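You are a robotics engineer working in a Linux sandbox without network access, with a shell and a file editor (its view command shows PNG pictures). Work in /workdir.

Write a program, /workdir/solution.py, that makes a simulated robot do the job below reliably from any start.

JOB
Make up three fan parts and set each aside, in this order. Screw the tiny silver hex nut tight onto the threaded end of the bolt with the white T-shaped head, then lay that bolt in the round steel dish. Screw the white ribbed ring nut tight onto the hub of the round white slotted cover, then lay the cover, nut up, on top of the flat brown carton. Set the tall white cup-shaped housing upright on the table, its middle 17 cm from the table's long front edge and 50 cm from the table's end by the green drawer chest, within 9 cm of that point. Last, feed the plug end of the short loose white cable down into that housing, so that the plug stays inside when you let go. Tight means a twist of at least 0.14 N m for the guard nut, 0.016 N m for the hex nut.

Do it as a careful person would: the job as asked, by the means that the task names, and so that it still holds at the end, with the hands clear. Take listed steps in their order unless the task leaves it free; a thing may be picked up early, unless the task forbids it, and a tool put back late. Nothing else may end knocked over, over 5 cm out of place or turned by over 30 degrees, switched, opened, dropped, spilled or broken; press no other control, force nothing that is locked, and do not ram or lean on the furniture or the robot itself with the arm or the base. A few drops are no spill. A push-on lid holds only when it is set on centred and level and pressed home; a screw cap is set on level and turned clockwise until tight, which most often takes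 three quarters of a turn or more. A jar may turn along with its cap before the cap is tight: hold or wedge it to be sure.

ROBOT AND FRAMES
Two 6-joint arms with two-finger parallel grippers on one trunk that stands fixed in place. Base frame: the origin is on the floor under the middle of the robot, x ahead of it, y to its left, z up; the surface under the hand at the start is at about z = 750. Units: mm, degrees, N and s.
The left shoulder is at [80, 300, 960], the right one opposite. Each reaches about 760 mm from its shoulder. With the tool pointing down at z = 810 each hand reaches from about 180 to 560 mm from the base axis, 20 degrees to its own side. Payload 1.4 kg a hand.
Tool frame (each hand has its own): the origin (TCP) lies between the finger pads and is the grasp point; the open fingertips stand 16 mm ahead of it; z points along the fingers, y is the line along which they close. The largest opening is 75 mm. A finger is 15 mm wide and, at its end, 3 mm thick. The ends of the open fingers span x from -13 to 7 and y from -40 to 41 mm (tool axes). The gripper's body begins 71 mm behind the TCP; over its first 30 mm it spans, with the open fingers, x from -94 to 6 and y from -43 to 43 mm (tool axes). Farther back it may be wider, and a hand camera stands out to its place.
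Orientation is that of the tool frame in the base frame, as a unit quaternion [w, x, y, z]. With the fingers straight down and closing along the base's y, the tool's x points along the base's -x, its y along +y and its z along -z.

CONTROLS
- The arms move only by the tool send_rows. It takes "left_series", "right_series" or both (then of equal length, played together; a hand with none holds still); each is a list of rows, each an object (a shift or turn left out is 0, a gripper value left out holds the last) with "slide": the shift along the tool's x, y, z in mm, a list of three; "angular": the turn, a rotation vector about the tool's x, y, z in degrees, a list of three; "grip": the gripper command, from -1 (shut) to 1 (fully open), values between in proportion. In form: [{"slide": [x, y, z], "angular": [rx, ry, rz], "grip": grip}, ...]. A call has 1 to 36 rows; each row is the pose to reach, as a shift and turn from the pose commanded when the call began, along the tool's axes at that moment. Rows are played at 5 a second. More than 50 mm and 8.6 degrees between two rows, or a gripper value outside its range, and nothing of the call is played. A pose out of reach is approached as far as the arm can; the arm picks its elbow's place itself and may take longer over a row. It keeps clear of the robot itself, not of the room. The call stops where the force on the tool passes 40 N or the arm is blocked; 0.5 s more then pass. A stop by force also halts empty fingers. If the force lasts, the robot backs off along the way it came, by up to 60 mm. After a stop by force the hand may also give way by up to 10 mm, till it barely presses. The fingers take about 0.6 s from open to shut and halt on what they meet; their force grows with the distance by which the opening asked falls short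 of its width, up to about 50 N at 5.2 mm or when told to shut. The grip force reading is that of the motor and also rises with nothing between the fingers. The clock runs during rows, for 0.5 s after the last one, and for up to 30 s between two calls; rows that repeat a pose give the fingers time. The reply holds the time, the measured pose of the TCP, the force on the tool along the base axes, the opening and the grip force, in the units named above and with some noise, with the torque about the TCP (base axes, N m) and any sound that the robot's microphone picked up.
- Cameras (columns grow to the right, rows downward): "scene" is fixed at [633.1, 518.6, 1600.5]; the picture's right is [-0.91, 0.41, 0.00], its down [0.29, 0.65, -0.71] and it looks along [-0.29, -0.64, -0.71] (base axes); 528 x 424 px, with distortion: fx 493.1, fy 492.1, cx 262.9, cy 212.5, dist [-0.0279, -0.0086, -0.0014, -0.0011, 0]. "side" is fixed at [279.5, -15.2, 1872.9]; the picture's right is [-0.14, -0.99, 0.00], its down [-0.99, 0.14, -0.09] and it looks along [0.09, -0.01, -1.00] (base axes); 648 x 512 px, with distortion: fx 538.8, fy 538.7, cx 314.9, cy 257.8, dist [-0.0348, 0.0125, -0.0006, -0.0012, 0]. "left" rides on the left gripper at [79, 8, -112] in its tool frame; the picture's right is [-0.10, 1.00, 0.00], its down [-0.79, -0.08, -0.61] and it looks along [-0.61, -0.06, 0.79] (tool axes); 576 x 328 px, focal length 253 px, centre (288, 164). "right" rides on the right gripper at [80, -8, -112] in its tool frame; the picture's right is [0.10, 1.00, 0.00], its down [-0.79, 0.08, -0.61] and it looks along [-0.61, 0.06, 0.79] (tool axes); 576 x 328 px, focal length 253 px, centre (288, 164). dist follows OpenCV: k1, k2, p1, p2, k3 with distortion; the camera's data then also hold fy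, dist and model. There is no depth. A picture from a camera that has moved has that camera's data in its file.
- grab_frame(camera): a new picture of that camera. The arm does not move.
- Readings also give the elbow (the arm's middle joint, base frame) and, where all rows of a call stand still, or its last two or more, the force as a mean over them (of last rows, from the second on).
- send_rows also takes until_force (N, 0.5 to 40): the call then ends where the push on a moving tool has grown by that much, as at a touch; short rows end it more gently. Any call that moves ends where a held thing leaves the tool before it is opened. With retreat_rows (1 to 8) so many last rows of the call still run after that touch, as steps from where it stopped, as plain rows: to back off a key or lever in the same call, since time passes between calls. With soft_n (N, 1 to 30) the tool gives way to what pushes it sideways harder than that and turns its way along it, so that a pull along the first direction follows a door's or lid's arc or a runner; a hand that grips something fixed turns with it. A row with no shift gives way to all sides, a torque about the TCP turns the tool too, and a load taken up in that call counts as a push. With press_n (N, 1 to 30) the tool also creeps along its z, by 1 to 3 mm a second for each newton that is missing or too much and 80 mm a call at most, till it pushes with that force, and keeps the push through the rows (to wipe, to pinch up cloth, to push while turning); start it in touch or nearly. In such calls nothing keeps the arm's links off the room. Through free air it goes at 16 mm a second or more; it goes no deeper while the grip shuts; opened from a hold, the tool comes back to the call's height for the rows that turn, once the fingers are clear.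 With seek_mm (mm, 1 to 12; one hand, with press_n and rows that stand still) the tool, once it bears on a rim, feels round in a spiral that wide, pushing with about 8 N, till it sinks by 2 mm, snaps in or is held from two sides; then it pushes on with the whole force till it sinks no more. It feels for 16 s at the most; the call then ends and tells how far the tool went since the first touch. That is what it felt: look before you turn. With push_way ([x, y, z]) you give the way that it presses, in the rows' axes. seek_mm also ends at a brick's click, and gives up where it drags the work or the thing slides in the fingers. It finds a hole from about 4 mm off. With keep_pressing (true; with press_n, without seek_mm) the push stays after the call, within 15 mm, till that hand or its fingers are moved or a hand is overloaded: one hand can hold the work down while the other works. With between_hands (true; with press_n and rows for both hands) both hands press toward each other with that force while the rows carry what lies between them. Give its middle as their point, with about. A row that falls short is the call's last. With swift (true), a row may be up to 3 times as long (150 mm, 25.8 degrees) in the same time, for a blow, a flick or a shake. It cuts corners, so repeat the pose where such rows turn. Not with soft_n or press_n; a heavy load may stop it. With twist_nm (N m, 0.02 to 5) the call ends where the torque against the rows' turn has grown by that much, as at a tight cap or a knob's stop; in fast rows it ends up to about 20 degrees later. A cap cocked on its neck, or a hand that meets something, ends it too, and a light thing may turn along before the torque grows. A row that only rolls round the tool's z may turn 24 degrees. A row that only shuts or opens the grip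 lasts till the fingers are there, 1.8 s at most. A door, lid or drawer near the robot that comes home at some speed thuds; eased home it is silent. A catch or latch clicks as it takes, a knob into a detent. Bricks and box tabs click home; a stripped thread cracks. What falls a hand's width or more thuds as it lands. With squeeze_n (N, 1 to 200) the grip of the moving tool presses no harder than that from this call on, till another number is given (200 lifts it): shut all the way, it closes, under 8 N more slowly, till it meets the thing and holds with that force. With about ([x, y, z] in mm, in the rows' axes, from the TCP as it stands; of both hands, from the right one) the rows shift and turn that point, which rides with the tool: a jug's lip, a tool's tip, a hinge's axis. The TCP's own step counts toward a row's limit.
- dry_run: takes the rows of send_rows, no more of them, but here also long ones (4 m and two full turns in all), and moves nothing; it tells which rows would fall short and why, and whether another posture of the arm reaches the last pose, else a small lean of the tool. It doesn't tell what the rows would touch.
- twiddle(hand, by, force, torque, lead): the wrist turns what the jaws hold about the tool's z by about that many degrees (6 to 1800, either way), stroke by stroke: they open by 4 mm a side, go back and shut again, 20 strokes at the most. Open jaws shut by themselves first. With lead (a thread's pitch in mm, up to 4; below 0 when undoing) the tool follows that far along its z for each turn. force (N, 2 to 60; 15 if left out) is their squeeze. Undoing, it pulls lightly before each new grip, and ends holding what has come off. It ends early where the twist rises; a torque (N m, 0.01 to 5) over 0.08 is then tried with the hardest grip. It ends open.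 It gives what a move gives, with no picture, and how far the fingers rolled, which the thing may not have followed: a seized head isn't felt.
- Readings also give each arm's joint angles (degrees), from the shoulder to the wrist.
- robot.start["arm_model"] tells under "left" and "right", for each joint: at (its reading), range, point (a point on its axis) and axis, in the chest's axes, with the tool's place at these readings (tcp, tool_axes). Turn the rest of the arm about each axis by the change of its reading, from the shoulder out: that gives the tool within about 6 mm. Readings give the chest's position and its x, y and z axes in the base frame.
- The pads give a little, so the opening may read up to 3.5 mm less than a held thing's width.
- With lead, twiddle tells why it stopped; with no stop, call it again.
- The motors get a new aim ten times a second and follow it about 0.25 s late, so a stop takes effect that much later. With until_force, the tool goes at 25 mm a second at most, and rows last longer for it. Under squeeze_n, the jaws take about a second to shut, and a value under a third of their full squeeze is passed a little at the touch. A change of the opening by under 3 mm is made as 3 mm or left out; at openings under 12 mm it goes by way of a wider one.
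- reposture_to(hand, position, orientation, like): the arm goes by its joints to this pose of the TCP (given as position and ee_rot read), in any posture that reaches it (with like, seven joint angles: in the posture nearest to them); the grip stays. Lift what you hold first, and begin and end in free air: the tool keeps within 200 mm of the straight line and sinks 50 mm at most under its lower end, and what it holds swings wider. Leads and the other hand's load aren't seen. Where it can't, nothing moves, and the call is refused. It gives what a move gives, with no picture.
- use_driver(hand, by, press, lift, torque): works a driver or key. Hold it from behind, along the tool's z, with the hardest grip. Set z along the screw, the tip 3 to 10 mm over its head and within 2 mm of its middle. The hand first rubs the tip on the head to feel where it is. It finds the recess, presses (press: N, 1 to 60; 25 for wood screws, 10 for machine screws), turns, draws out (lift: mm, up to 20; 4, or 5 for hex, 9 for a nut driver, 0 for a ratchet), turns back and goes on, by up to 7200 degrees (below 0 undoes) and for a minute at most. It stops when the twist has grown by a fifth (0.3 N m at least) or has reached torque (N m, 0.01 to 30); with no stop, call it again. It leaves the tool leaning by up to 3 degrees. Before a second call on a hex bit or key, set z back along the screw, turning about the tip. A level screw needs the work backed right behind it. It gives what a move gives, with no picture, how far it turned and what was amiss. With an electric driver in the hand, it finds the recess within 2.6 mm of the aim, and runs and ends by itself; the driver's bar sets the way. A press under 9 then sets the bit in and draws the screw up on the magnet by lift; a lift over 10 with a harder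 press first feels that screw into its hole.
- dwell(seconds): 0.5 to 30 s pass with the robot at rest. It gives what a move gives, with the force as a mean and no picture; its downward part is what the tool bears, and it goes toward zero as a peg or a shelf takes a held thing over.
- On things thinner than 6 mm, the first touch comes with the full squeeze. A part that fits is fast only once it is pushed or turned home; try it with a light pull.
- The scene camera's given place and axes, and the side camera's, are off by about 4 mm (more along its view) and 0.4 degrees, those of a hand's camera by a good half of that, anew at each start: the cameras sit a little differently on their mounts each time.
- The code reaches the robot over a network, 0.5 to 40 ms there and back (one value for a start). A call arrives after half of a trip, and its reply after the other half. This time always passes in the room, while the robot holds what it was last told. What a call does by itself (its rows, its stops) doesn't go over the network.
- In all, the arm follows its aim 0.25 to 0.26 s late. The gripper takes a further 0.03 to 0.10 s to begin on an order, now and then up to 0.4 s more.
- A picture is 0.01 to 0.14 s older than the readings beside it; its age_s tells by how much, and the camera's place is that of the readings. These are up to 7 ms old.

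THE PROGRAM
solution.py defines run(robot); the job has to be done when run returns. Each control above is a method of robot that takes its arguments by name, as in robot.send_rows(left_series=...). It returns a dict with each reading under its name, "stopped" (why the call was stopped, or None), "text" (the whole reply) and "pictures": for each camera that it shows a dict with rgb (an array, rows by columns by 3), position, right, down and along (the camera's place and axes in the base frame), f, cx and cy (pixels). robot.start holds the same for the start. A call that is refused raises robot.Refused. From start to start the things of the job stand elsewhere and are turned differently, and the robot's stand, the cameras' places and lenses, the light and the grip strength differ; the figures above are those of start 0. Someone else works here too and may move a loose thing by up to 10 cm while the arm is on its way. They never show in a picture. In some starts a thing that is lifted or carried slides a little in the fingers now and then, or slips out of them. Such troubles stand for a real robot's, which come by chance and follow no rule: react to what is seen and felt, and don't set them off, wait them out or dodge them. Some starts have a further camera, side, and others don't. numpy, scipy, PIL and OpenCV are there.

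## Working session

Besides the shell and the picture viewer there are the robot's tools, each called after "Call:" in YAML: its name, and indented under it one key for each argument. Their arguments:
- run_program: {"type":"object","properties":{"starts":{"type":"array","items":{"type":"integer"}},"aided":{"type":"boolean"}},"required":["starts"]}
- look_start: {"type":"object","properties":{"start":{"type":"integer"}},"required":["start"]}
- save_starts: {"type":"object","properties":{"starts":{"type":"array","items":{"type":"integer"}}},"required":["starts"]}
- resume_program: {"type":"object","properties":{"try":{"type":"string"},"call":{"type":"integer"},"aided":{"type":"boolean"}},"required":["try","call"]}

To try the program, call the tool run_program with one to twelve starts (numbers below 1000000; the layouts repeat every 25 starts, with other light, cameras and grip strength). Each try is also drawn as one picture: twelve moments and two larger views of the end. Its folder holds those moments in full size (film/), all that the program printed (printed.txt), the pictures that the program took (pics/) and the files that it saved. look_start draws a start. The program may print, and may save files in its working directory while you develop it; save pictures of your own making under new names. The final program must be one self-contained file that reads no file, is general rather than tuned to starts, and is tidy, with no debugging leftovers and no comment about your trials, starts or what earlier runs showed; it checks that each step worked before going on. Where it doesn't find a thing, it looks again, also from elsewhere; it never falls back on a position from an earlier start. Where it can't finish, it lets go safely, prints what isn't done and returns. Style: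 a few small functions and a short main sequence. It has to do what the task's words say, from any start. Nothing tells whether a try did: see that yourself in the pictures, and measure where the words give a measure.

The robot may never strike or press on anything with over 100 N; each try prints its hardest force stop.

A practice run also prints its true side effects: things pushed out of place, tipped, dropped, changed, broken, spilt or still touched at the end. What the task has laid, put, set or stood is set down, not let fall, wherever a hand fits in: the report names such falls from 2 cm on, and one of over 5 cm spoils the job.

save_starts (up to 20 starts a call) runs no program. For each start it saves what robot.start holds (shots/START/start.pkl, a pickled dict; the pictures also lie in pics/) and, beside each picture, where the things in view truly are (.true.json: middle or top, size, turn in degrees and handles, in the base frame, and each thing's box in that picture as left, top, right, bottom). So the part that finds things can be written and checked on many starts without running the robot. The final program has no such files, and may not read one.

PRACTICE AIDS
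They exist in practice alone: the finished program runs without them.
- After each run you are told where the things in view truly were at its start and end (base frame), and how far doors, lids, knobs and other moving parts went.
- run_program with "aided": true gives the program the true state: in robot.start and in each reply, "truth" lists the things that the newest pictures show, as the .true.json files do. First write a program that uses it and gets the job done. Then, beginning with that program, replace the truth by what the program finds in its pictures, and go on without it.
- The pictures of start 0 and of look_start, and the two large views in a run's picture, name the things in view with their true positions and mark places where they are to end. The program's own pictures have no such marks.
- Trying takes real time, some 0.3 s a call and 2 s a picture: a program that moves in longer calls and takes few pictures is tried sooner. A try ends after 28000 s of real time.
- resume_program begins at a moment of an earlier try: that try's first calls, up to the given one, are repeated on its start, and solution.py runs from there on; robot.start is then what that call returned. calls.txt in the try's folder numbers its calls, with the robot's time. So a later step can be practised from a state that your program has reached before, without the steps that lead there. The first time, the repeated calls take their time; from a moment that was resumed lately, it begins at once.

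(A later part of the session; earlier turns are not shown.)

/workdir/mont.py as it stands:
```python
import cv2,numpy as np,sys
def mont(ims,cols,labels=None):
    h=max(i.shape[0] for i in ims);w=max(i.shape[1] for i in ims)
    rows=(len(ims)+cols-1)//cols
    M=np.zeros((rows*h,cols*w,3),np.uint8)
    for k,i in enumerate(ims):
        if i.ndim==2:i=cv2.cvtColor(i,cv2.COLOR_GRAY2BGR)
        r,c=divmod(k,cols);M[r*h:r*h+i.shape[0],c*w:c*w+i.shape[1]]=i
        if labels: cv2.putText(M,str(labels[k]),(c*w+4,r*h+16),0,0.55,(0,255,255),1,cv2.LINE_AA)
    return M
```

View /workdir/v/z.png

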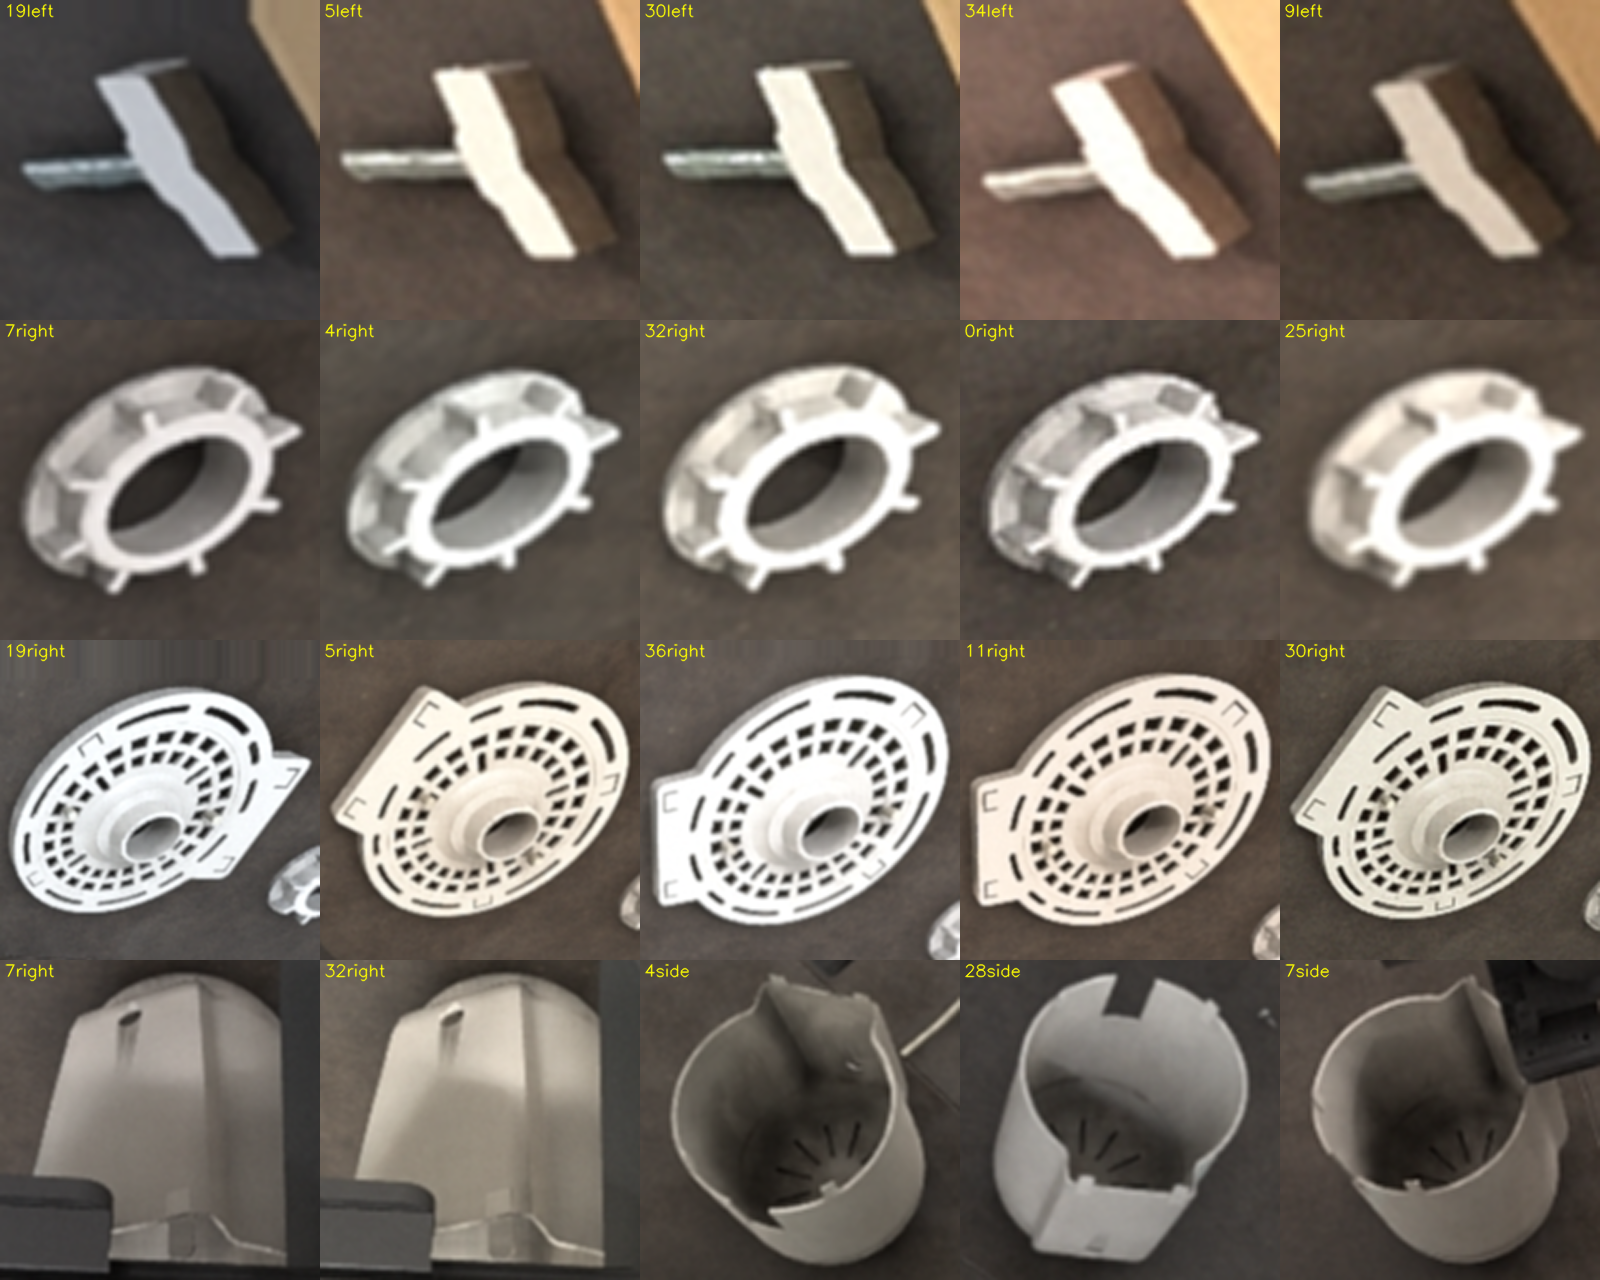

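```bash
mkdir -p /workdir/dev && cd /workdir/dev && cat > base0.py <<'E'
import numpy as np, cv2, pickle, time
from scipy.spatial.transform import Rotation as Rot
np.set_printoptions(precision=2, suppress=True, linewidth=160)
def q2R(q): return Rot.from_quat([q[1],q[2],q[3],q[0]]).as_matrix()
def rv(v): return Rot.from_rotvec(np.radians(v)).as_matrix()
def vr(R): return np.degrees(Rot.from_matrix(R).as_rotvec())
DOWN=np.diag([-1.,1,-1])
def orient(yaw=0,pitch=0,roll=0):
    "yaw about base z; pitch>0 leans the fingers forward (along yaw); roll about tool z"
    return rv([0,0,yaw])@rv([0,-pitch,0])@DOWN@rv([0,0,roll])
LOG=[]
class Arm:
    def __init__(s,robot,name):
        s.r=robot;s.n=name;s.take(robot.start);s.cp,s.cR=s.p.copy(),s.R.copy()
    def take(s,d):
        s.d=d;s.p=np.array(d[s.n+'_position']);s.R=q2R(d[s.n+'_ee_rot']);s.q=np.array(d[s.n+'_joint angles']);s.w=d[s.n+'_grip_width'];s.f=np.array(d[s.n+'_ft_force'])
        LOG.append({k:v for k,v in d.items() if k!='pictures'}|{'cmd':(s.n,getattr(s,'cp',None),getattr(s,'cR',None)),'pics':{c:{a:b for a,b in p.items() if a!='rgb'} for c,p in d.get('pictures',{}).items()}})
        return d
    def go(s,p=None,R=None,grip=None,step=30,astep=7,hold=0,**kw):
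        p=s.cp if p is None else np.array(p,float);R=s.cR if R is None else R
        dp=s.cR.T@(p-s.cp);dr=vr(s.cR.T@R)
        n=int(max(1,np.ceil(np.linalg.norm(dp)/step),np.ceil(np.linalg.norm(dr)/astep)))
        rows=[{'slide':list(dp*(k+1)/n),'angular':list(dr*(k+1)/n)} for k in range(n)]
        rows+= [dict(rows[-1]) for _ in range(hold)]
        if grip is not None:
            for r in rows:r['grip']=grip
        d=s.r.send_rows(**{s.n+'_series':rows},**kw)
        s.cp,s.cR=p,R
        s.take(d)
        return d
    def pic(s,cam=None):
        d=s.r.grab_frame(camera=cam or s.n);s.take(d) if s.n+'_position' in d else None
        return d['pictures'][cam or s.n]
def dump(): pickle.dump(LOG,open('log.pkl','wb'))
E
cat > e1.py <<'E'
def run(robot):
    A=Arm(robot,'right')
    t=time.time()
    d=A.go(A.p+[0,0,80]);print(time.time()-t,d['text'],list(d),list(d['pictures']))
    t=time.time()
    d=robot.grab_frame(camera='right');print(time.time()-t,d['text'],list(d),list(d['pictures']))
    print(robot.dry_run(right_series=[{'slide':[-400,0,0]}]))
    for p,R in [([380,-150,960],orient(0,0)),([380,-150,960],orient(30,0)),([380,-150,960],orient(60,0)),([380,-100,900],orient(30,-20)),([320,-100,860],orient(30,0)),([320,-100,860],orient(80,0)),([320,-150,860],orient(30,25))]:
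        d=A.go(p,R);print(d['stopped'],d['time'],A.p-A.cp,vr(A.R@A.cR.T),A.q,A.f)
        A.pic()
    for k in range(8):
        d=A.go(A.cp+[1,0,0]);print(d['time'],A.p-A.cp,vr(A.R@A.cR.T),A.q,A.f)
    for k in range(8):
        d=A.go(A.cp+[0,0,-1]);print(d['time'],A.p-A.cp,vr(A.R@A.cR.T),A.q,A.f)
    for k in range(8):
        d=A.go(A.cp+[0,-1,0]);print(d['time'],A.p-A.cp,vr(A.R@A.cR.T),A.q,A.f)
    for g in [0,-0.5,-0.75,-1]:
        d=A.go(grip=g,hold=3);print(g,A.w,d['right_grip_force']);A.pic()
    A.pic('side');A.pic('scene')
    dump()
E
cat base0.py e1.py > ../solution.py
```

```text
(no output)
```

Call:
run_program:
  starts: [0]
  aided: true

```text
start 0: the program ran to its end; ended at 35 s after 51 calls; force stops 0; side effects: none; picture: runs/003_start0/film.png
truly, at the start (base frame, mm): wing bolt middle [310.0, 41.0, 755.0], turned 0.0 degrees; steel screw dish top [570.0, 0.0, 751.0], turned -90.0 degrees; front cover middle [343.0, -184.0, 765.0], turned -136.0 degrees; flat carton middle [350.0, 190.0, 775.0], turned 0.0 degrees; motor cowl middle [546.0, -222.0, 831.0], turned -150.0 degrees; table's front leaf top [310.0, -30.0, 750.0], turned -90.0 degrees; cable plug middle [387.0, -392.0, 753.0], turned 80.0 degrees; white cable middle [393.0, -294.0, 752.0]; insulating tape middle [490.0, 310.0, 759.0], turned -90.0 degrees; pliers middle [301.0, 362.0, 758.0], turned 0.0 degrees; paint brush middle [560.0, 405.0, 757.0], turned 7.0 degrees; crank wheel middle [309.0, -532.0, 785.0], turned to 0.0 degrees (shut 0.0, open 360.0); hex nut middle [310.0, -70.0, 753.0], turned -90.0 degrees; guard nut middle [390.0, -50.0, 757.0], turned -90.0 degrees; fan motor middle [313.0, -573.0, 789.0], turned -90.0 degrees;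 swing knob middle [617.0, -489.0, 758.0], turned -113.0 degrees
truly, at the end (base frame, mm): wing bolt middle [310.0, 41.0, 755.0], turned 0.0 degrees; steel screw dish top [570.0, 0.0, 751.0], turned -90.0 degrees; front cover middle [343.0, -184.0, 765.0], turned -136.0 degrees; flat carton middle [350.0, 190.0, 775.0], turned 0.0 degrees; motor cowl middle [546.0, -222.0, 831.0], turned -150.0 degrees; table's front leaf top [310.0, -30.0, 750.0], turned -90.0 degrees; cable plug middle [387.0, -392.0, 753.0], turned 80.0 degrees; white cable middle [393.0, -294.0, 752.0]; insulating tape middle [490.0, 310.0, 759.0], turned -90.0 degrees; hex nut middle [310.0, -70.0, 753.0], turned -90.0 degrees; guard nut middle [390.0, -50.0, 757.0], turned -90.0 degrees; pliers middle [301.0, 362.0, 758.0], turned 0.0 degrees; paint brush middle [560.0, 405.0, 757.0], turned 7.0 degrees; steel screw dish middle [570.0, 0.0, 760.0], turned -90.0 degrees; fan propeller middle [714.0, 248.0, 776.0], turned -50.0 degrees; crank wheel middle [309.0, -532.0, 785.0], turned to 0.0 degrees (shut 0.0, open 360.0)
truly, parts that move: crank wheel turns from 0 (shut) to 360 (open) degrees: 0 at the start, 0 to 0 on the way, 0 at the end
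] [ 1.5  0.5 -0.4]
13.9 [ 14.6 -27.8  10.3] [ 5.27 -5.88 12.69] [ 19.4  -5.    0.  138.5  16.   76.9 -19.6] [ 0.   0.1 -0.6]
14.7 [ 13.8 -28.1  10.5] [ 5.41 -5.85 12.61] [ 19.3  -5.    0.  138.5  16.   76.9 -19.6] [-1.   0.2 -0.6]
15.3 [ 12.8 -27.9  10.4] [ 5.41 -5.85 12.61] [ 19.4  -5.    0.  138.5  16.   76.9 -19.6] [-2.1  0.2  0.1]
16.1 [ 13.4 -27.7  10.9] [ 5.33 -5.98 12.58] [ 19.3  -4.8   0.  138.3  15.9  76.9 -19.6] [-4.1 -0.5 -1.1]
16.8 [ 13.8 -27.5  11.8] [ 5.37 -6.23 12.7 ] [ 19.3  -4.7   0.  138.   15.9  76.9 -19.6] [-3.   0.  -0.4]
17.4 [ 13.  -27.2  11.4] [ 5.45 -6.09 12.73] [ 19.3  -4.6   0.  138.   15.9  76.9 -19.6] [-3.7  0.1 -0.7]
18.1 [ 12.3 -27.   11. ] [ 5.47 -6.09 12.63] [ 19.3  -4.3   0.  137.8  15.9  76.9 -19.6] [-2.9 -0.5 -0.7]
18.9 [ 12.7 -26.9  11.5] [ 5.44 -5.95 12.6 ] [ 19.3  -4.1   0.  137.7  15.8  76.9 -19.6] [-3.5 -0.2 -1.1]
19.6 [ 14.  -26.5  12.4] [ 5.48 -6.2  12.72] [ 19.3  -4.    0.  137.7  15.5  76.9 -19.6] [-1.9  0.1  0.6]
20.3 [ 14.  -26.8  12.9] [ 5.37 -6.12 12.61] [ 19.3  -3.9   0.  137.7  15.5  76.8 -19.6] [-3.  -0.8 -0.2]
21.0 [ 14.7 -25.7  13.6] [ 5.53 -6.3  12.61] [ 19.4  -3.7   0.  137.8  15.   76.9 -19.5] [-2.3 -0.1  0.8]
21.7 [ 14.9 -26.1  14.6] [ 5.53 -6.3  12.61] [ 19.3  -3.7   0.  137.8  15.   76.8 -19.5] [-1.6  0.3  1.2]
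22.4 [ 16.3 -25.7  14.4] [ 5.56 -6.41 12.6 ] [ 19.3  -3.3   0.  137.8  14.5  76.8 -19.5] [-1.   0.1  1.5]
23.1 [ 16.6 -25.4  15.3] [ 5.57 -6.44 12.64] [ 19.3  -3.3   0.  137.8  14.4  76.9 -19.5] [-1.7 -0.4  1.8]
23.8 [ 17.2 -24.9  15.3] [ 5.6  -6.55 12.63] [ 19.3  -3.    0.  137.8  14.   76.9 -19.5] [-1.2  0.6  1.5]
24.5 [ 17.1 -23.9  15.3] [ 5.6  -6.55 12.63] [ 19.3  -3.    0.  137.8  14.   76.9 -19.5] [ 0.4 -0.1  1.6]
25.2 [ 17.5 -23.6  15.2] [ 5.59 -6.52 12.59] [ 19.1  -3.    0.  137.8  14.1  76.8 -19.6] [-0.8 -0.2  1.4]
25.9 [ 17.8 -24.2  15.4] [ 5.74 -6.48 12.41] [ 18.8  -3.    0.  137.8  14.1  76.6 -19.7] [1.  1.2 2.1]
26.6 [ 17.8 -23.3  15.3] [ 5.74 -6.48 12.41] [ 18.8  -3.    0.  137.8  14.1  76.6 -19.7] [0.6 0.6 0.8]
27.3 [ 18.3 -23.4  15. ] [ 5.74 -6.48 12.41] [ 18.5  -3.    0.  137.9  14.   76.4 -20. ] [-0.3  0.9  2.4]
28.0 [ 18.7 -24.   14.8] [ 5.77 -6.59 12.4 ] [ 18.2  -3.    0.  137.9  14.   76.3 -20.2] [-0.2  1.2  1.4]
28.7 [ 18.8 -23.8  14.5] [ 5.66 -6.5  12.28] [ 18.   -3.    0.  138.   14.   76.2 -20.4] [0.4 1.5 1.8]
29.4 [ 19.4 -24.1  14.7] [ 5.8  -6.58 12.29] [ 17.6  -3.    0.  138.   14.   76.  -20.7] [-0.9  1.3  1.2]
0 38.0 0.0
-0.5 19.2 0.1
-0.75 10.0 0.0
-1 0.0 38.6
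```

```bash
cd /workdir && ls runs/003_start0 runs/003_start0/pics | head -60; head -c 5000 runs/003_start0/printed.txt; head -20 runs/003_start0/calls.txt
```

```text
runs/003_start0:
calls.txt
film
film.png
log.pkl
pics
printed.txt
solution.py

runs/003_start0/pics:
000_left.json
000_left.png
000_right.json
000_right.png
000_scene.json
000_scene.png
000_side.json
000_side.png
002_right.json
002_right.png
005_right.json
005_right.png
007_right.json
007_right.png
010_right.json
010_right.png
012_right.json
012_right.png
014_right.json
014_right.png
016_right.json
016_right.png
019_right.json
019_right.png
048_right.json
048_right.png
050_right.json
050_right.png
052_right.json
052_right.png
055_right.json
055_right.png
056_side.json
056_side.png
057_scene.json
057_scene.png
1.6897480487823486 time: 1.1
left_position: [399.6, 301.1, 884.9]
left_ee_rot: [0.005, 0.002, 1.0, 0.003]
left_ft_force: [-0.6, -0.1, 0.2]
left_moment: [0.0, 0.03, 0.02]
left_grip_width: 75.2
left_grip_force: 0.1
left_joint angles: [0.0, 26.7, 0.0, 93.1, 59.5, 90.4, -0.3]
left_elbow: [198.8, 299.9, 1196.0]
right_position: [395.1, -299.7, 958.1]
right_ee_rot: [-0.008, -0.004, 1.0, -0.004]
right_ft_force: [-2.5, -0.4, -2.7]
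right_moment: [0.0, -0.08, 0.03]
right_grip_width: 75.2
right_grip_force: 0.1
right_joint angles: [0.3, 24.7, 0.0, 79.5, 76.6, 90.4, -0.2]
right_elbow: [190.1, -298.9, 1200.2]
right joints allow a turn about the tool's z of: [120.0, -120.0]
chest position: [-0.1, -0.1, 960.0]
chest axes: [[1.0, 0.0, 0.0], [0.0, 1.0, 0.0], [0.0, 0.0, 1.0]] ['stopped', 'text', 'time', 'left_position', 'left_ee_rot', 'left_ft_force', 'left_moment', 'left_grip_width', 'left_grip_force', 'left_joint angles', 'left_elbow', 'right_position', 'right_ee_rot', 'right_ft_force', 'right_moment', 'right_grip_width', 'right_grip_force', 'right_joint angles', 'right_elbow', "right joints allow a turn about the tool's z of", 'chest position', 'chest axes', 'truth', 'pictures'] []
0.9363842010498047 taken ['stopped', 'text', 'taken', 'truth', 'pictures'] ['right']
{'stopped': None, 'text': 'right hand would fall short: row 1 (row 1: joint 4 at its end (1 is at the shoulder); short by 331.0 mm and 0.0 degrees; no clear posture reaches the last pose from here)', 'right hand would fall short': 'row 1 (row 1: joint 4 at its end (1 is at the shoulder); short by 331.0 mm and 0.0 degrees; no clear posture reaches the last pose from here)', 'truth': [{'name': 'wing bolt', 'centre': [310.0, 41.0, 755.0], 'size': [33.0, 12.0, 43.0], 'yaw': 0.0, 'tilt': 96, 'foot_top_z': [747.0, 763.0]}, {'name': 'steel screw dish', 'top': [570.0, 0.0, 751.0], 'size': [64.0, 64.0], 'yaw': -90.0}, {'name': 'front cover', 'centre': [343.0, -184.0, 765.0], 'size': [129.0, 119.0, 30.0], 'yaw': -136.0, 'tilt': 0, 'foot_top_z': [750.0, 780.0]}, {'name': 'flat carton', 'centre': [350.0, 190.0, 775.0], 'size': [270.0, 150.0, 50.0], 'yaw': 0.0, 'tilt': 0, 'foot_top_z': [750.0, 800.0]}, {'name': 'motor cowl', 'centre': [546.0, -222.0, 831.0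], 'size': [126.0, 119.0, 162.0], 'yaw': -150.0, 'tilt': 0, 'foot_top_z': [750.0, 911.0]}, {'name': "table's front leaf", 'top': [310.0, -30.0, 750.0], 'size': [420.0, 230.0], 'yaw': -90.0}, {'name': 'cable plug', 'centre': [387.0, -392.0, 753.0], 'size': [33.0, 11.0, 6.0], 'yaw': 80.0, 'tilt': 0, 'foot_top_z': [750.0, 756.0]}, {'name': 'insulating tape', 'centre': [490.0, 310.0, 759.0], 'size': [62.0, 62.0, 19.0], 'yaw': -90.0, 'tilt': 0, 'foot_top_z': [750.0, 769.0]}, {'name': 'pliers', 'centre': [301.0, 362.0, 758.0], 'size': [173.0, 40.0, 16.0], 'yaw': 0.0, 'tilt': 1, 'foot_top_z': [748.0, 767.0], 'handles': [[261.0, 370.0, 757.0]]}, {'name': 'white cable', 'centre': [393.0, -294.0, 752.0], 'corners': [[420.0, -219.0, 752.0], [420.0, -219.0, 752.0], [390.0, -377.0, 752.0], [390.0, -377.0, 752.0]], 'top_z': 752.0}, {'name': 'paint brush', 'centre': [560.0, 405.0, 757.0], 'size': [176.0, 41.0, 13.0], 'yaw': 7.0, 'tilt': 0, 'foot_top_z': [750.0, 763.0], 'handles': [[509.0, 399.0, 756.0]]}, {'name': 'crank wheel', 'centre': [309.0, -532.0, 785.0], 'moves': 'turns', 'axis': [1.0, 0.0, 0.0], 'pivot': [310.0, -531.0, 785.0], 'now': 0.0, 'shut_open': [0.0, 360.0]}, {'name': 'hex nut', 'centre': [310.0, -70.0, 753.0], 'size': [12.0, 11.0, 5.0], 'yaw': -90.0, 'tilt': 0, 'foot_top_z': [750.0, 755.0]}, {'name': 'guard nut', 'centre': [390.0, -50.0, 757.0], 'size': [47.0, 45.0, 14.0], 'yaw': -90.0, 'tilt': 0, 'foot_top_z': [750.0, 764.0]}, {'name': 'fan motor', 'centre': [313.0, -573.0, 789.0], 'size': [144.0, 78.0, 152.0], 'yaw': -90.0, 'tilt': 90, 'foot_top_z': [750.0, 828.0]}, {'name': 'fan propeller', 'centre': [714.0, 248.0, 776.0], 'size': [327.0, 331.0, 52.0], 'yaw': -50.0, 'tilt': 0, 'foot_top_z': [750.0, 802.0]}], 'pictures': {}}
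None 2.9 [-0.8 -0.3  1. ] [ 0.23 -0.34  0.  ] [22.4 26.8  0.  75.7 77.1 89.9 22.3] [-4.5 -1.9 -1.4]
None 4.4 [-0.4 -0.1  2. ] [ 0.34 -0.38 -0.57] [25.6 27.8  0.  73.9 77.8 89.9 -3.9] [-4.1 -0.9 -1.4]
None 5.9 [ 1.   0.3 -4.2] [-0.3   0.75 -0.41] [ 28.7  27.6   0.   75.8  77.4  89.9 -30.9] [6.4 1.8 1.1]
None 7.2 [18.7 -9.6 18.4] [  8.75 -11.64  12.51] [ 31.   43.4   0.   60.   82.   90.9 -11.5] [-7.6 -5.8 -3.7]
None 8.3 [  9.2 -27.5  15.6] [ 5.74 -6.31 12.3 ] [ 32.8  16.3   0.  109.1  46.3  87.7  -9.4] [ 5.5  4.  -0.2]
None 10.4 [  4.7 -30.   14. ] [ 5.94 -5.82 12.09] [ 38.2  11.9   0.  115.6  44.5  88.1 -53.8] [4.7 3.6 0.3]
None 12.5 [ 16.4 -27.5  10.6] [ 5.27 -5.88 12.69] [ 19.5  -5.1   0.  138.5  16.1  77.  -19.5] [2.8 1.4 0.9]
13.2 [ 15.4 -27.6  10.5] [ 5.25 -5.88 12.79] [ 19.5  -5.1   0.  138.5  16.1  77.  -19.6] [ 1.5  0.5 -0.4]
13.9 [ 14.6 -27.8  10.3] [ 5.27 -5.88 12.69] [ 19.4  -5.    0.  138.5  16.   76.9 -19.6] [ 0.   0.1 -0.6]
14.7 [ 13.8 -28.1  10.5] [ 5.41 -5.85 12.61] [ 19.3  -5.    0.1 1.1 s send_rows
2 1.1 s grab_frame
3 1.2 s dry_run
4 2.9 s send_rows
5 2.9 s grab_frame
6 4.4 s send_rows
7 4.4 s grab_frame
8 5.9 s send_rows
9 5.9 s grab_frame
10 7.2 s send_rows
11 7.2 s grab_frame
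12 8.3 s send_rows
13 8.3 s grab_frame
14 10.4 s send_rows
15 10.4 s grab_frame
16 12.5 s send_rows
17 12.5 s grab_frame
18 13.2 s send_rows
19 13.9 s send_rows
20 14.7 s send_rows
```

View /workdir/runs/003_start0/film.png

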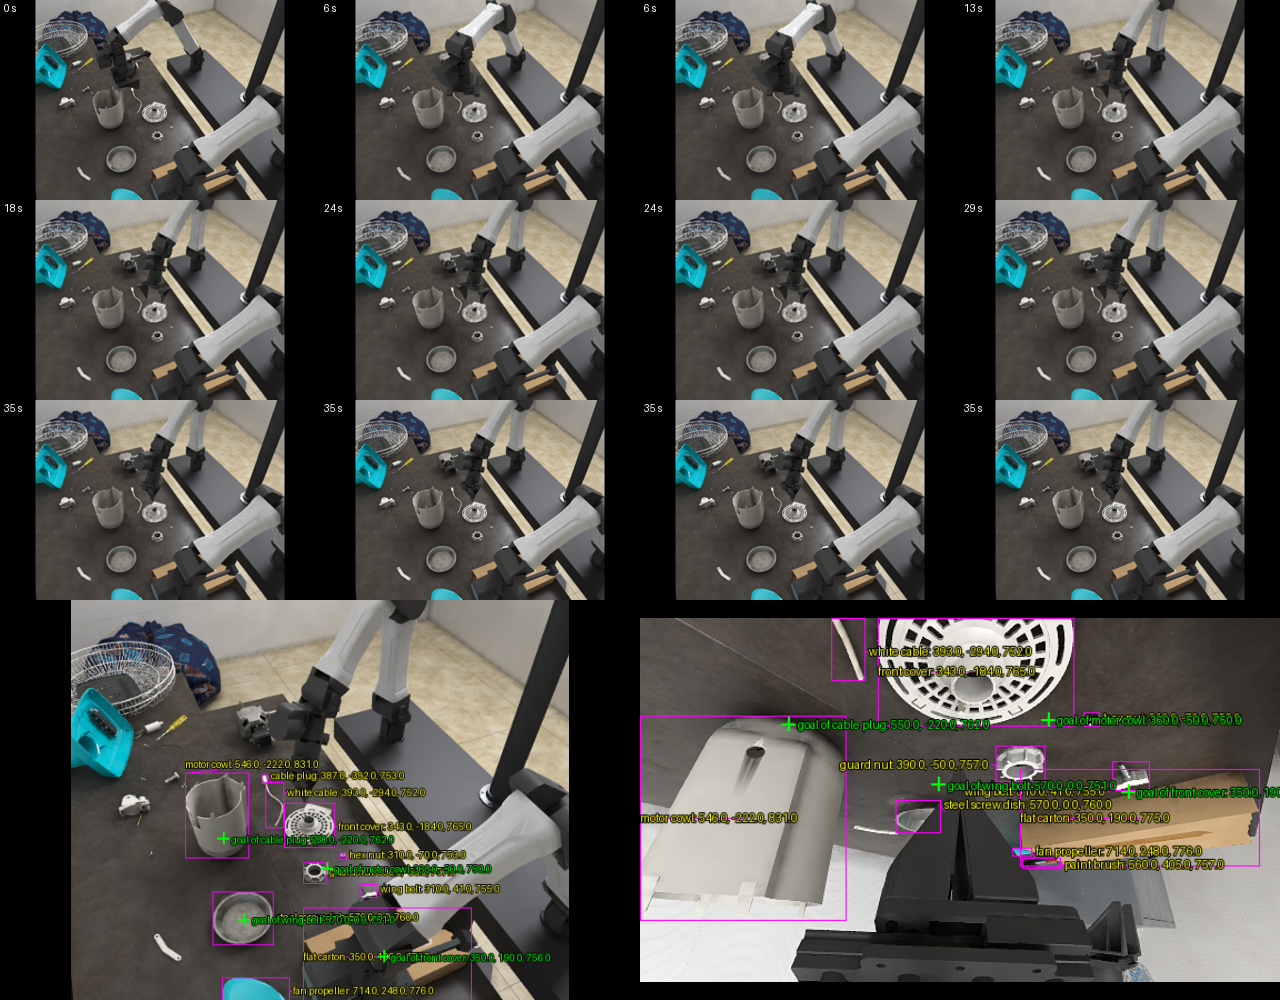

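```bash
cd /workdir/dev && cat > kin.py <<'E'
class Kin:
    def __init__(s,start,name):
        m=start['arm_model'][name];k=[0,1,3,4,5,6]
        s.at=np.array(m['at'])[k];s.lim=np.array(m['range'])[k];c=np.array(start['chest position'])
        s.pt=np.array(m['point'])[k]+c;s.ax=np.array(m['axis'])[k];s.ax/=np.linalg.norm(s.ax,axis=1)[:,None]
        s.tcp=np.array(m['tcp'])+c;s.R0=Rot.from_matrix(np.array(m['tool_axes']).T).as_matrix()
    def fk(s,q,jac=False):
        R=np.eye(3);t=np.zeros(3);A=[];P=[]
        for a,p,d in zip(s.ax,s.pt,np.radians(np.array(q)-s.at)):
            A.append(R@a);P.append(R@p+t)
            Ri=cv2.Rodrigues(a*d)[0];t=t+R@(p-Ri@p);R=R@Ri
        p=R@s.tcp+t
        if jac:
            A=np.array(A);return p,R@s.R0,np.vstack([np.radians(np.cross(A,p-np.array(P))).T,A.T])
        return p,R@s.R0
    def ik(s,p,R,q0=None,margin=3):
        q=s.at.copy() if q0 is None else np.array(q0,float);W=np.array([1,1,1,4,4,4.])
        for _ in range(60):
            pp,RR,J=s.fk(q,True);e=np.r_[p-pp,vr(R@RR.T)]*W
            if np.abs(e).max()<0.02:return q
            J=J*W[:,None];dq=np.linalg.solve(J.T@J+0.02*np.eye(6),J.T@e)
            q=np.clip(q+dq*min(1,20/np.abs(dq).max()),s.lim[:,0]+margin,s.lim[:,1]-margin)
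        return None
E
cat base0.py kin.py > lib.py; python3 -c "
from lib import *
st=pickle.load(open('../shots/0/start.pkl','rb'))
K=Kin(st,'right')
L=pickle.load(open('../runs/003_start0/log.pkl','rb'))
for d in L[:10]:
    q=np.array(d['right_joint angles'])[[0,1,3,4,5,6]]
    p,R=K.fk(q);print(q,p-d['right_position'],vr(R@q2R(d['right_ee_rot']).T))
# reach map
for z in [765,800,850,900,950,1000]:
  out=[]
  for pitch in [-20,-10,0,10,20,30,45,60,90]:
    ok=[r for r in range(100,800,10) if K.ik(np.array([60+r,-300,z]),orient(0,pitch)) is not None]
    out.append(f'{pitch}:{min(ok)}-{max(ok)}' if ok else f'{pitch}:-')
  print(z,' '.join(out))
"
```

```text
[ 0.2 26.8 93.5 59.6 90.4 -0.2] [ 0.18 -0.1  -0.08] [-0.05 -0.09 -0.06]
[ 0.3 24.7 79.5 76.6 90.4 -0.2] [-0.06  0.08  0.12] [ 0.06 -0.11  0.05]
[22.4 26.8 75.7 77.1 89.9 22.3] [-0.24  0.12 -0.39] [0.01 0.02 0.1 ]
[25.6 27.8 73.9 77.8 89.9 -3.9] [ 0.11  0.27 -0.12] [-0.03 -0.02  0.07]
[ 28.7  27.6  75.8  77.4  89.9 -30.9] [-0.44 -0.24 -0.08] [0.   0.   0.01]
[ 31.   43.4  60.   82.   90.9 -11.5] [-0.35 -0.37 -0.05] [ 0.02  0.03 -0.06]
[ 32.8  16.3 109.1  46.3  87.7  -9.4] [0.13 0.48 0.52] [ 0.06 -0.07  0.05]
[ 38.2  11.9 115.6  44.5  88.1 -53.8] [-0.22 -0.    0.07] [-0.07  0.05  0.02]
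[ 19.5  -5.1 138.5  16.1  77.  -19.5] [-0.1  -0.17  0.26] [ 0.04 -0.03  0.02]
[ 19.5  -5.1 138.5  16.1  77.  -19.6] [-0.04 -0.13  0.35] [ 0.03 -0.05  0.01]
765 -20:100-390 -10:100-440 0:100-490 10:110-530 20:150-570 30:200-610 45:260-670 60:320-720 90:600-750
800 -20:100-380 -10:100-440 0:100-480 10:100-520 20:120-570 30:180-610 45:250-670 60:310-720 90:580-760
850 -20:100-360 -10:100-410 0:100-470 10:100-510 20:100-560 30:100-600 45:200-660 60:300-710 90:550-770
900 -20:100-310 -10:100-380 0:100-440 10:100-500 20:100-540 30:100-580 45:120-650 60:190-710 90:490-770
950 -20:100-220 -10:100-320 0:100-400 10:100-470 20:100-520 30:100-560 45:100-630 60:170-700 90:360-770
1000 -20:- -10:- 0:120-330 10:100-420 20:100-490 30:100-540 45:100-610 60:130-680 90:320-760
```

```bash
cd /workdir && python3 -c "
from mont import *
ims=[cv2.resize(cv2.imread(f'runs/003_start0/pics/{k}_right.png')[60:300,150:450],None,fx=2.5,fy=2.5,interpolation=cv2.INTER_CUBIC) for k in ['048','050','052','055']]
ims=[np.uint8(255*(i/255.)**0.6) for i in ims]
cv2.imwrite('v/a.png',mont(ims,2))"
```

```text
(no output)
```

View /workdir/v/a.png

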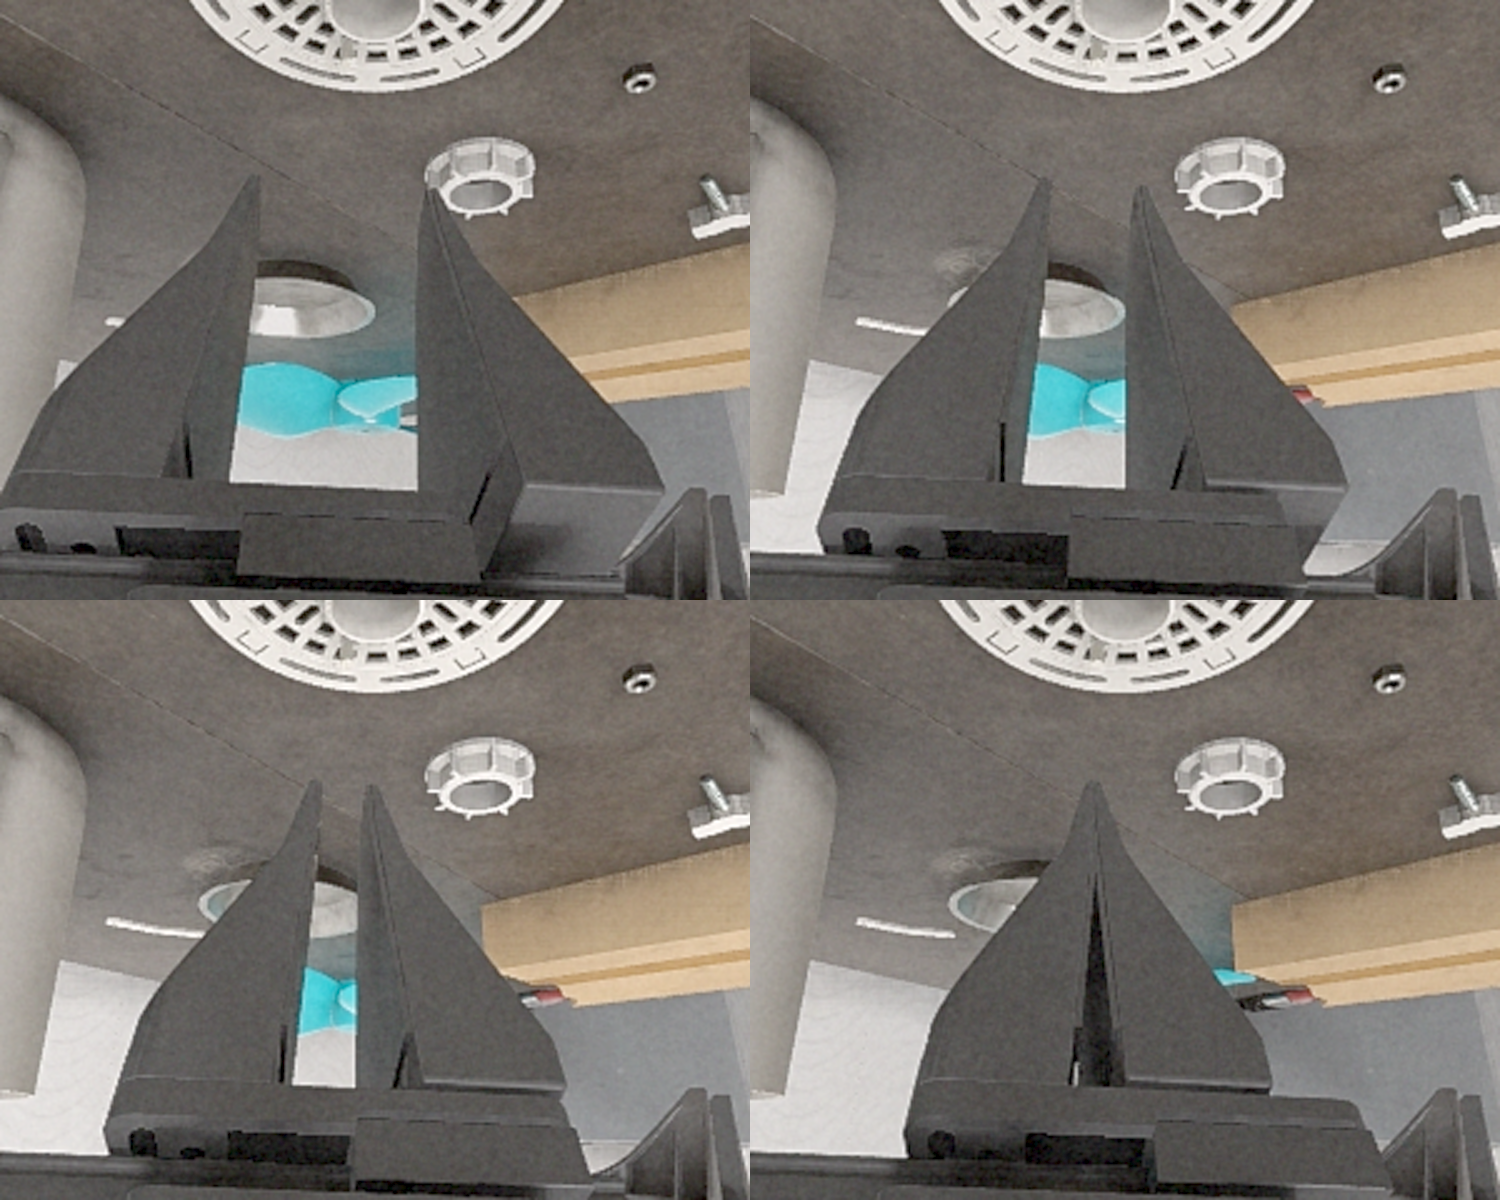

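```bash
cd /workdir/dev && cat > arm2.py <<'E'
class Arm2(Arm):
    def __init__(s,robot,name):
        s.K=Kin(robot.start if 'arm_model' in robot.start else START,name);Arm.__init__(s,robot,name)
    @property
    def q6(s):return s.q[[0,1,3,4,5,6]]
    def path(s,poses,grip=None,**kw):
        for i in range(0,len(poses),36):
            part=poses[i:i+36]
            rows=[{'slide':list(s.cR.T@(p-s.cp)),'angular':list(vr(s.cR.T@R))} for p,R in part]
            if grip is not None:
                for r in rows:r['grip']=grip
            d=s.r.send_rows(**{s.n+'_series':rows},**kw);s.cp,s.cR=part[-1];s.take(d)
            if d['stopped']:print('STOP',d['stopped']);s.cp,s.cR=s.p.copy(),s.R.copy();break
        return d
    def goq(s,q,hold=1,**kw):
        q0=s.K.ik(s.cp,s.cR,s.q6,margin=0);n=1
        while 1:
            P=[s.K.fk(q0+(q-q0)*k/n) for k in range(n+1)]
            if all(np.linalg.norm(a[0]-b[0])<40 and np.linalg.norm(vr(a[1].T@b[1]))<7.5 for a,b in zip(P,P[1:])):break
            n+=1
        return s.path(P[1:]+[P[-1]]*hold,**kw)
    def goj(s,p,R,**kw):
        q=s.K.ik(np.array(p,float),R)
        if q is None: print('unreachable',p);return None
        return s.goq(q,**kw)
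E
cat base0.py kin.py arm2.py > lib.py
cat > e2.py <<'E'
def run(robot):
    T={t['name']:np.array(t.get('centre',t.get('top'))) for t in robot.start['truth']}
    off=T["table's front leaf"]-[310,-30,750]
    rng=np.random.default_rng(1)
    R_=Arm2(robot,'right');L_=Arm2(robot,'left')
    for A,sg in((R_,-1),(L_,1)):
        A.go(A.p+[0,0,40])
        n=0
        while n<22:
            tgt=np.array([rng.uniform(320,400),rng.uniform(-170,30),750])+off
            R=orient(rng.uniform(-100,100)-sg*30,0)
            R=rv(np.r_[rng.uniform(-30,30,2),0])@R
            p=tgt+R@[rng.uniform(20,80),0,-rng.uniform(120,200)]
            if p[2]<865 or p[1]*sg<-130 or p[0]<230 or np.linalg.norm(p[:2]-T['motor cowl'][:2])<170:continue
            cam=p+R@[80,0,-112]
            q=A.K.ik(p,R,margin=5)
            if q is None or cam[0]<215:continue
            d=A.goq(q,grip=1);n+=1
            print(A.n,n,d['time'],A.p-A.cp,vr(A.R@A.cR.T),A.q6,A.f)
            pic=A.pic();LOG[-1]['q']=A.q6;LOG[-1]['rgb']=pic['rgb'];LOG[-1]['hand']=A.n;LOG[-1]['pose']=(A.p,A.R);LOG[-1]['prev']=LOG[-2]
        A.goj([300,sg*330,900],orient(0,0))
    dump()
E
cat lib.py e2.py > ../solution.py
```

```text
(no output)
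```

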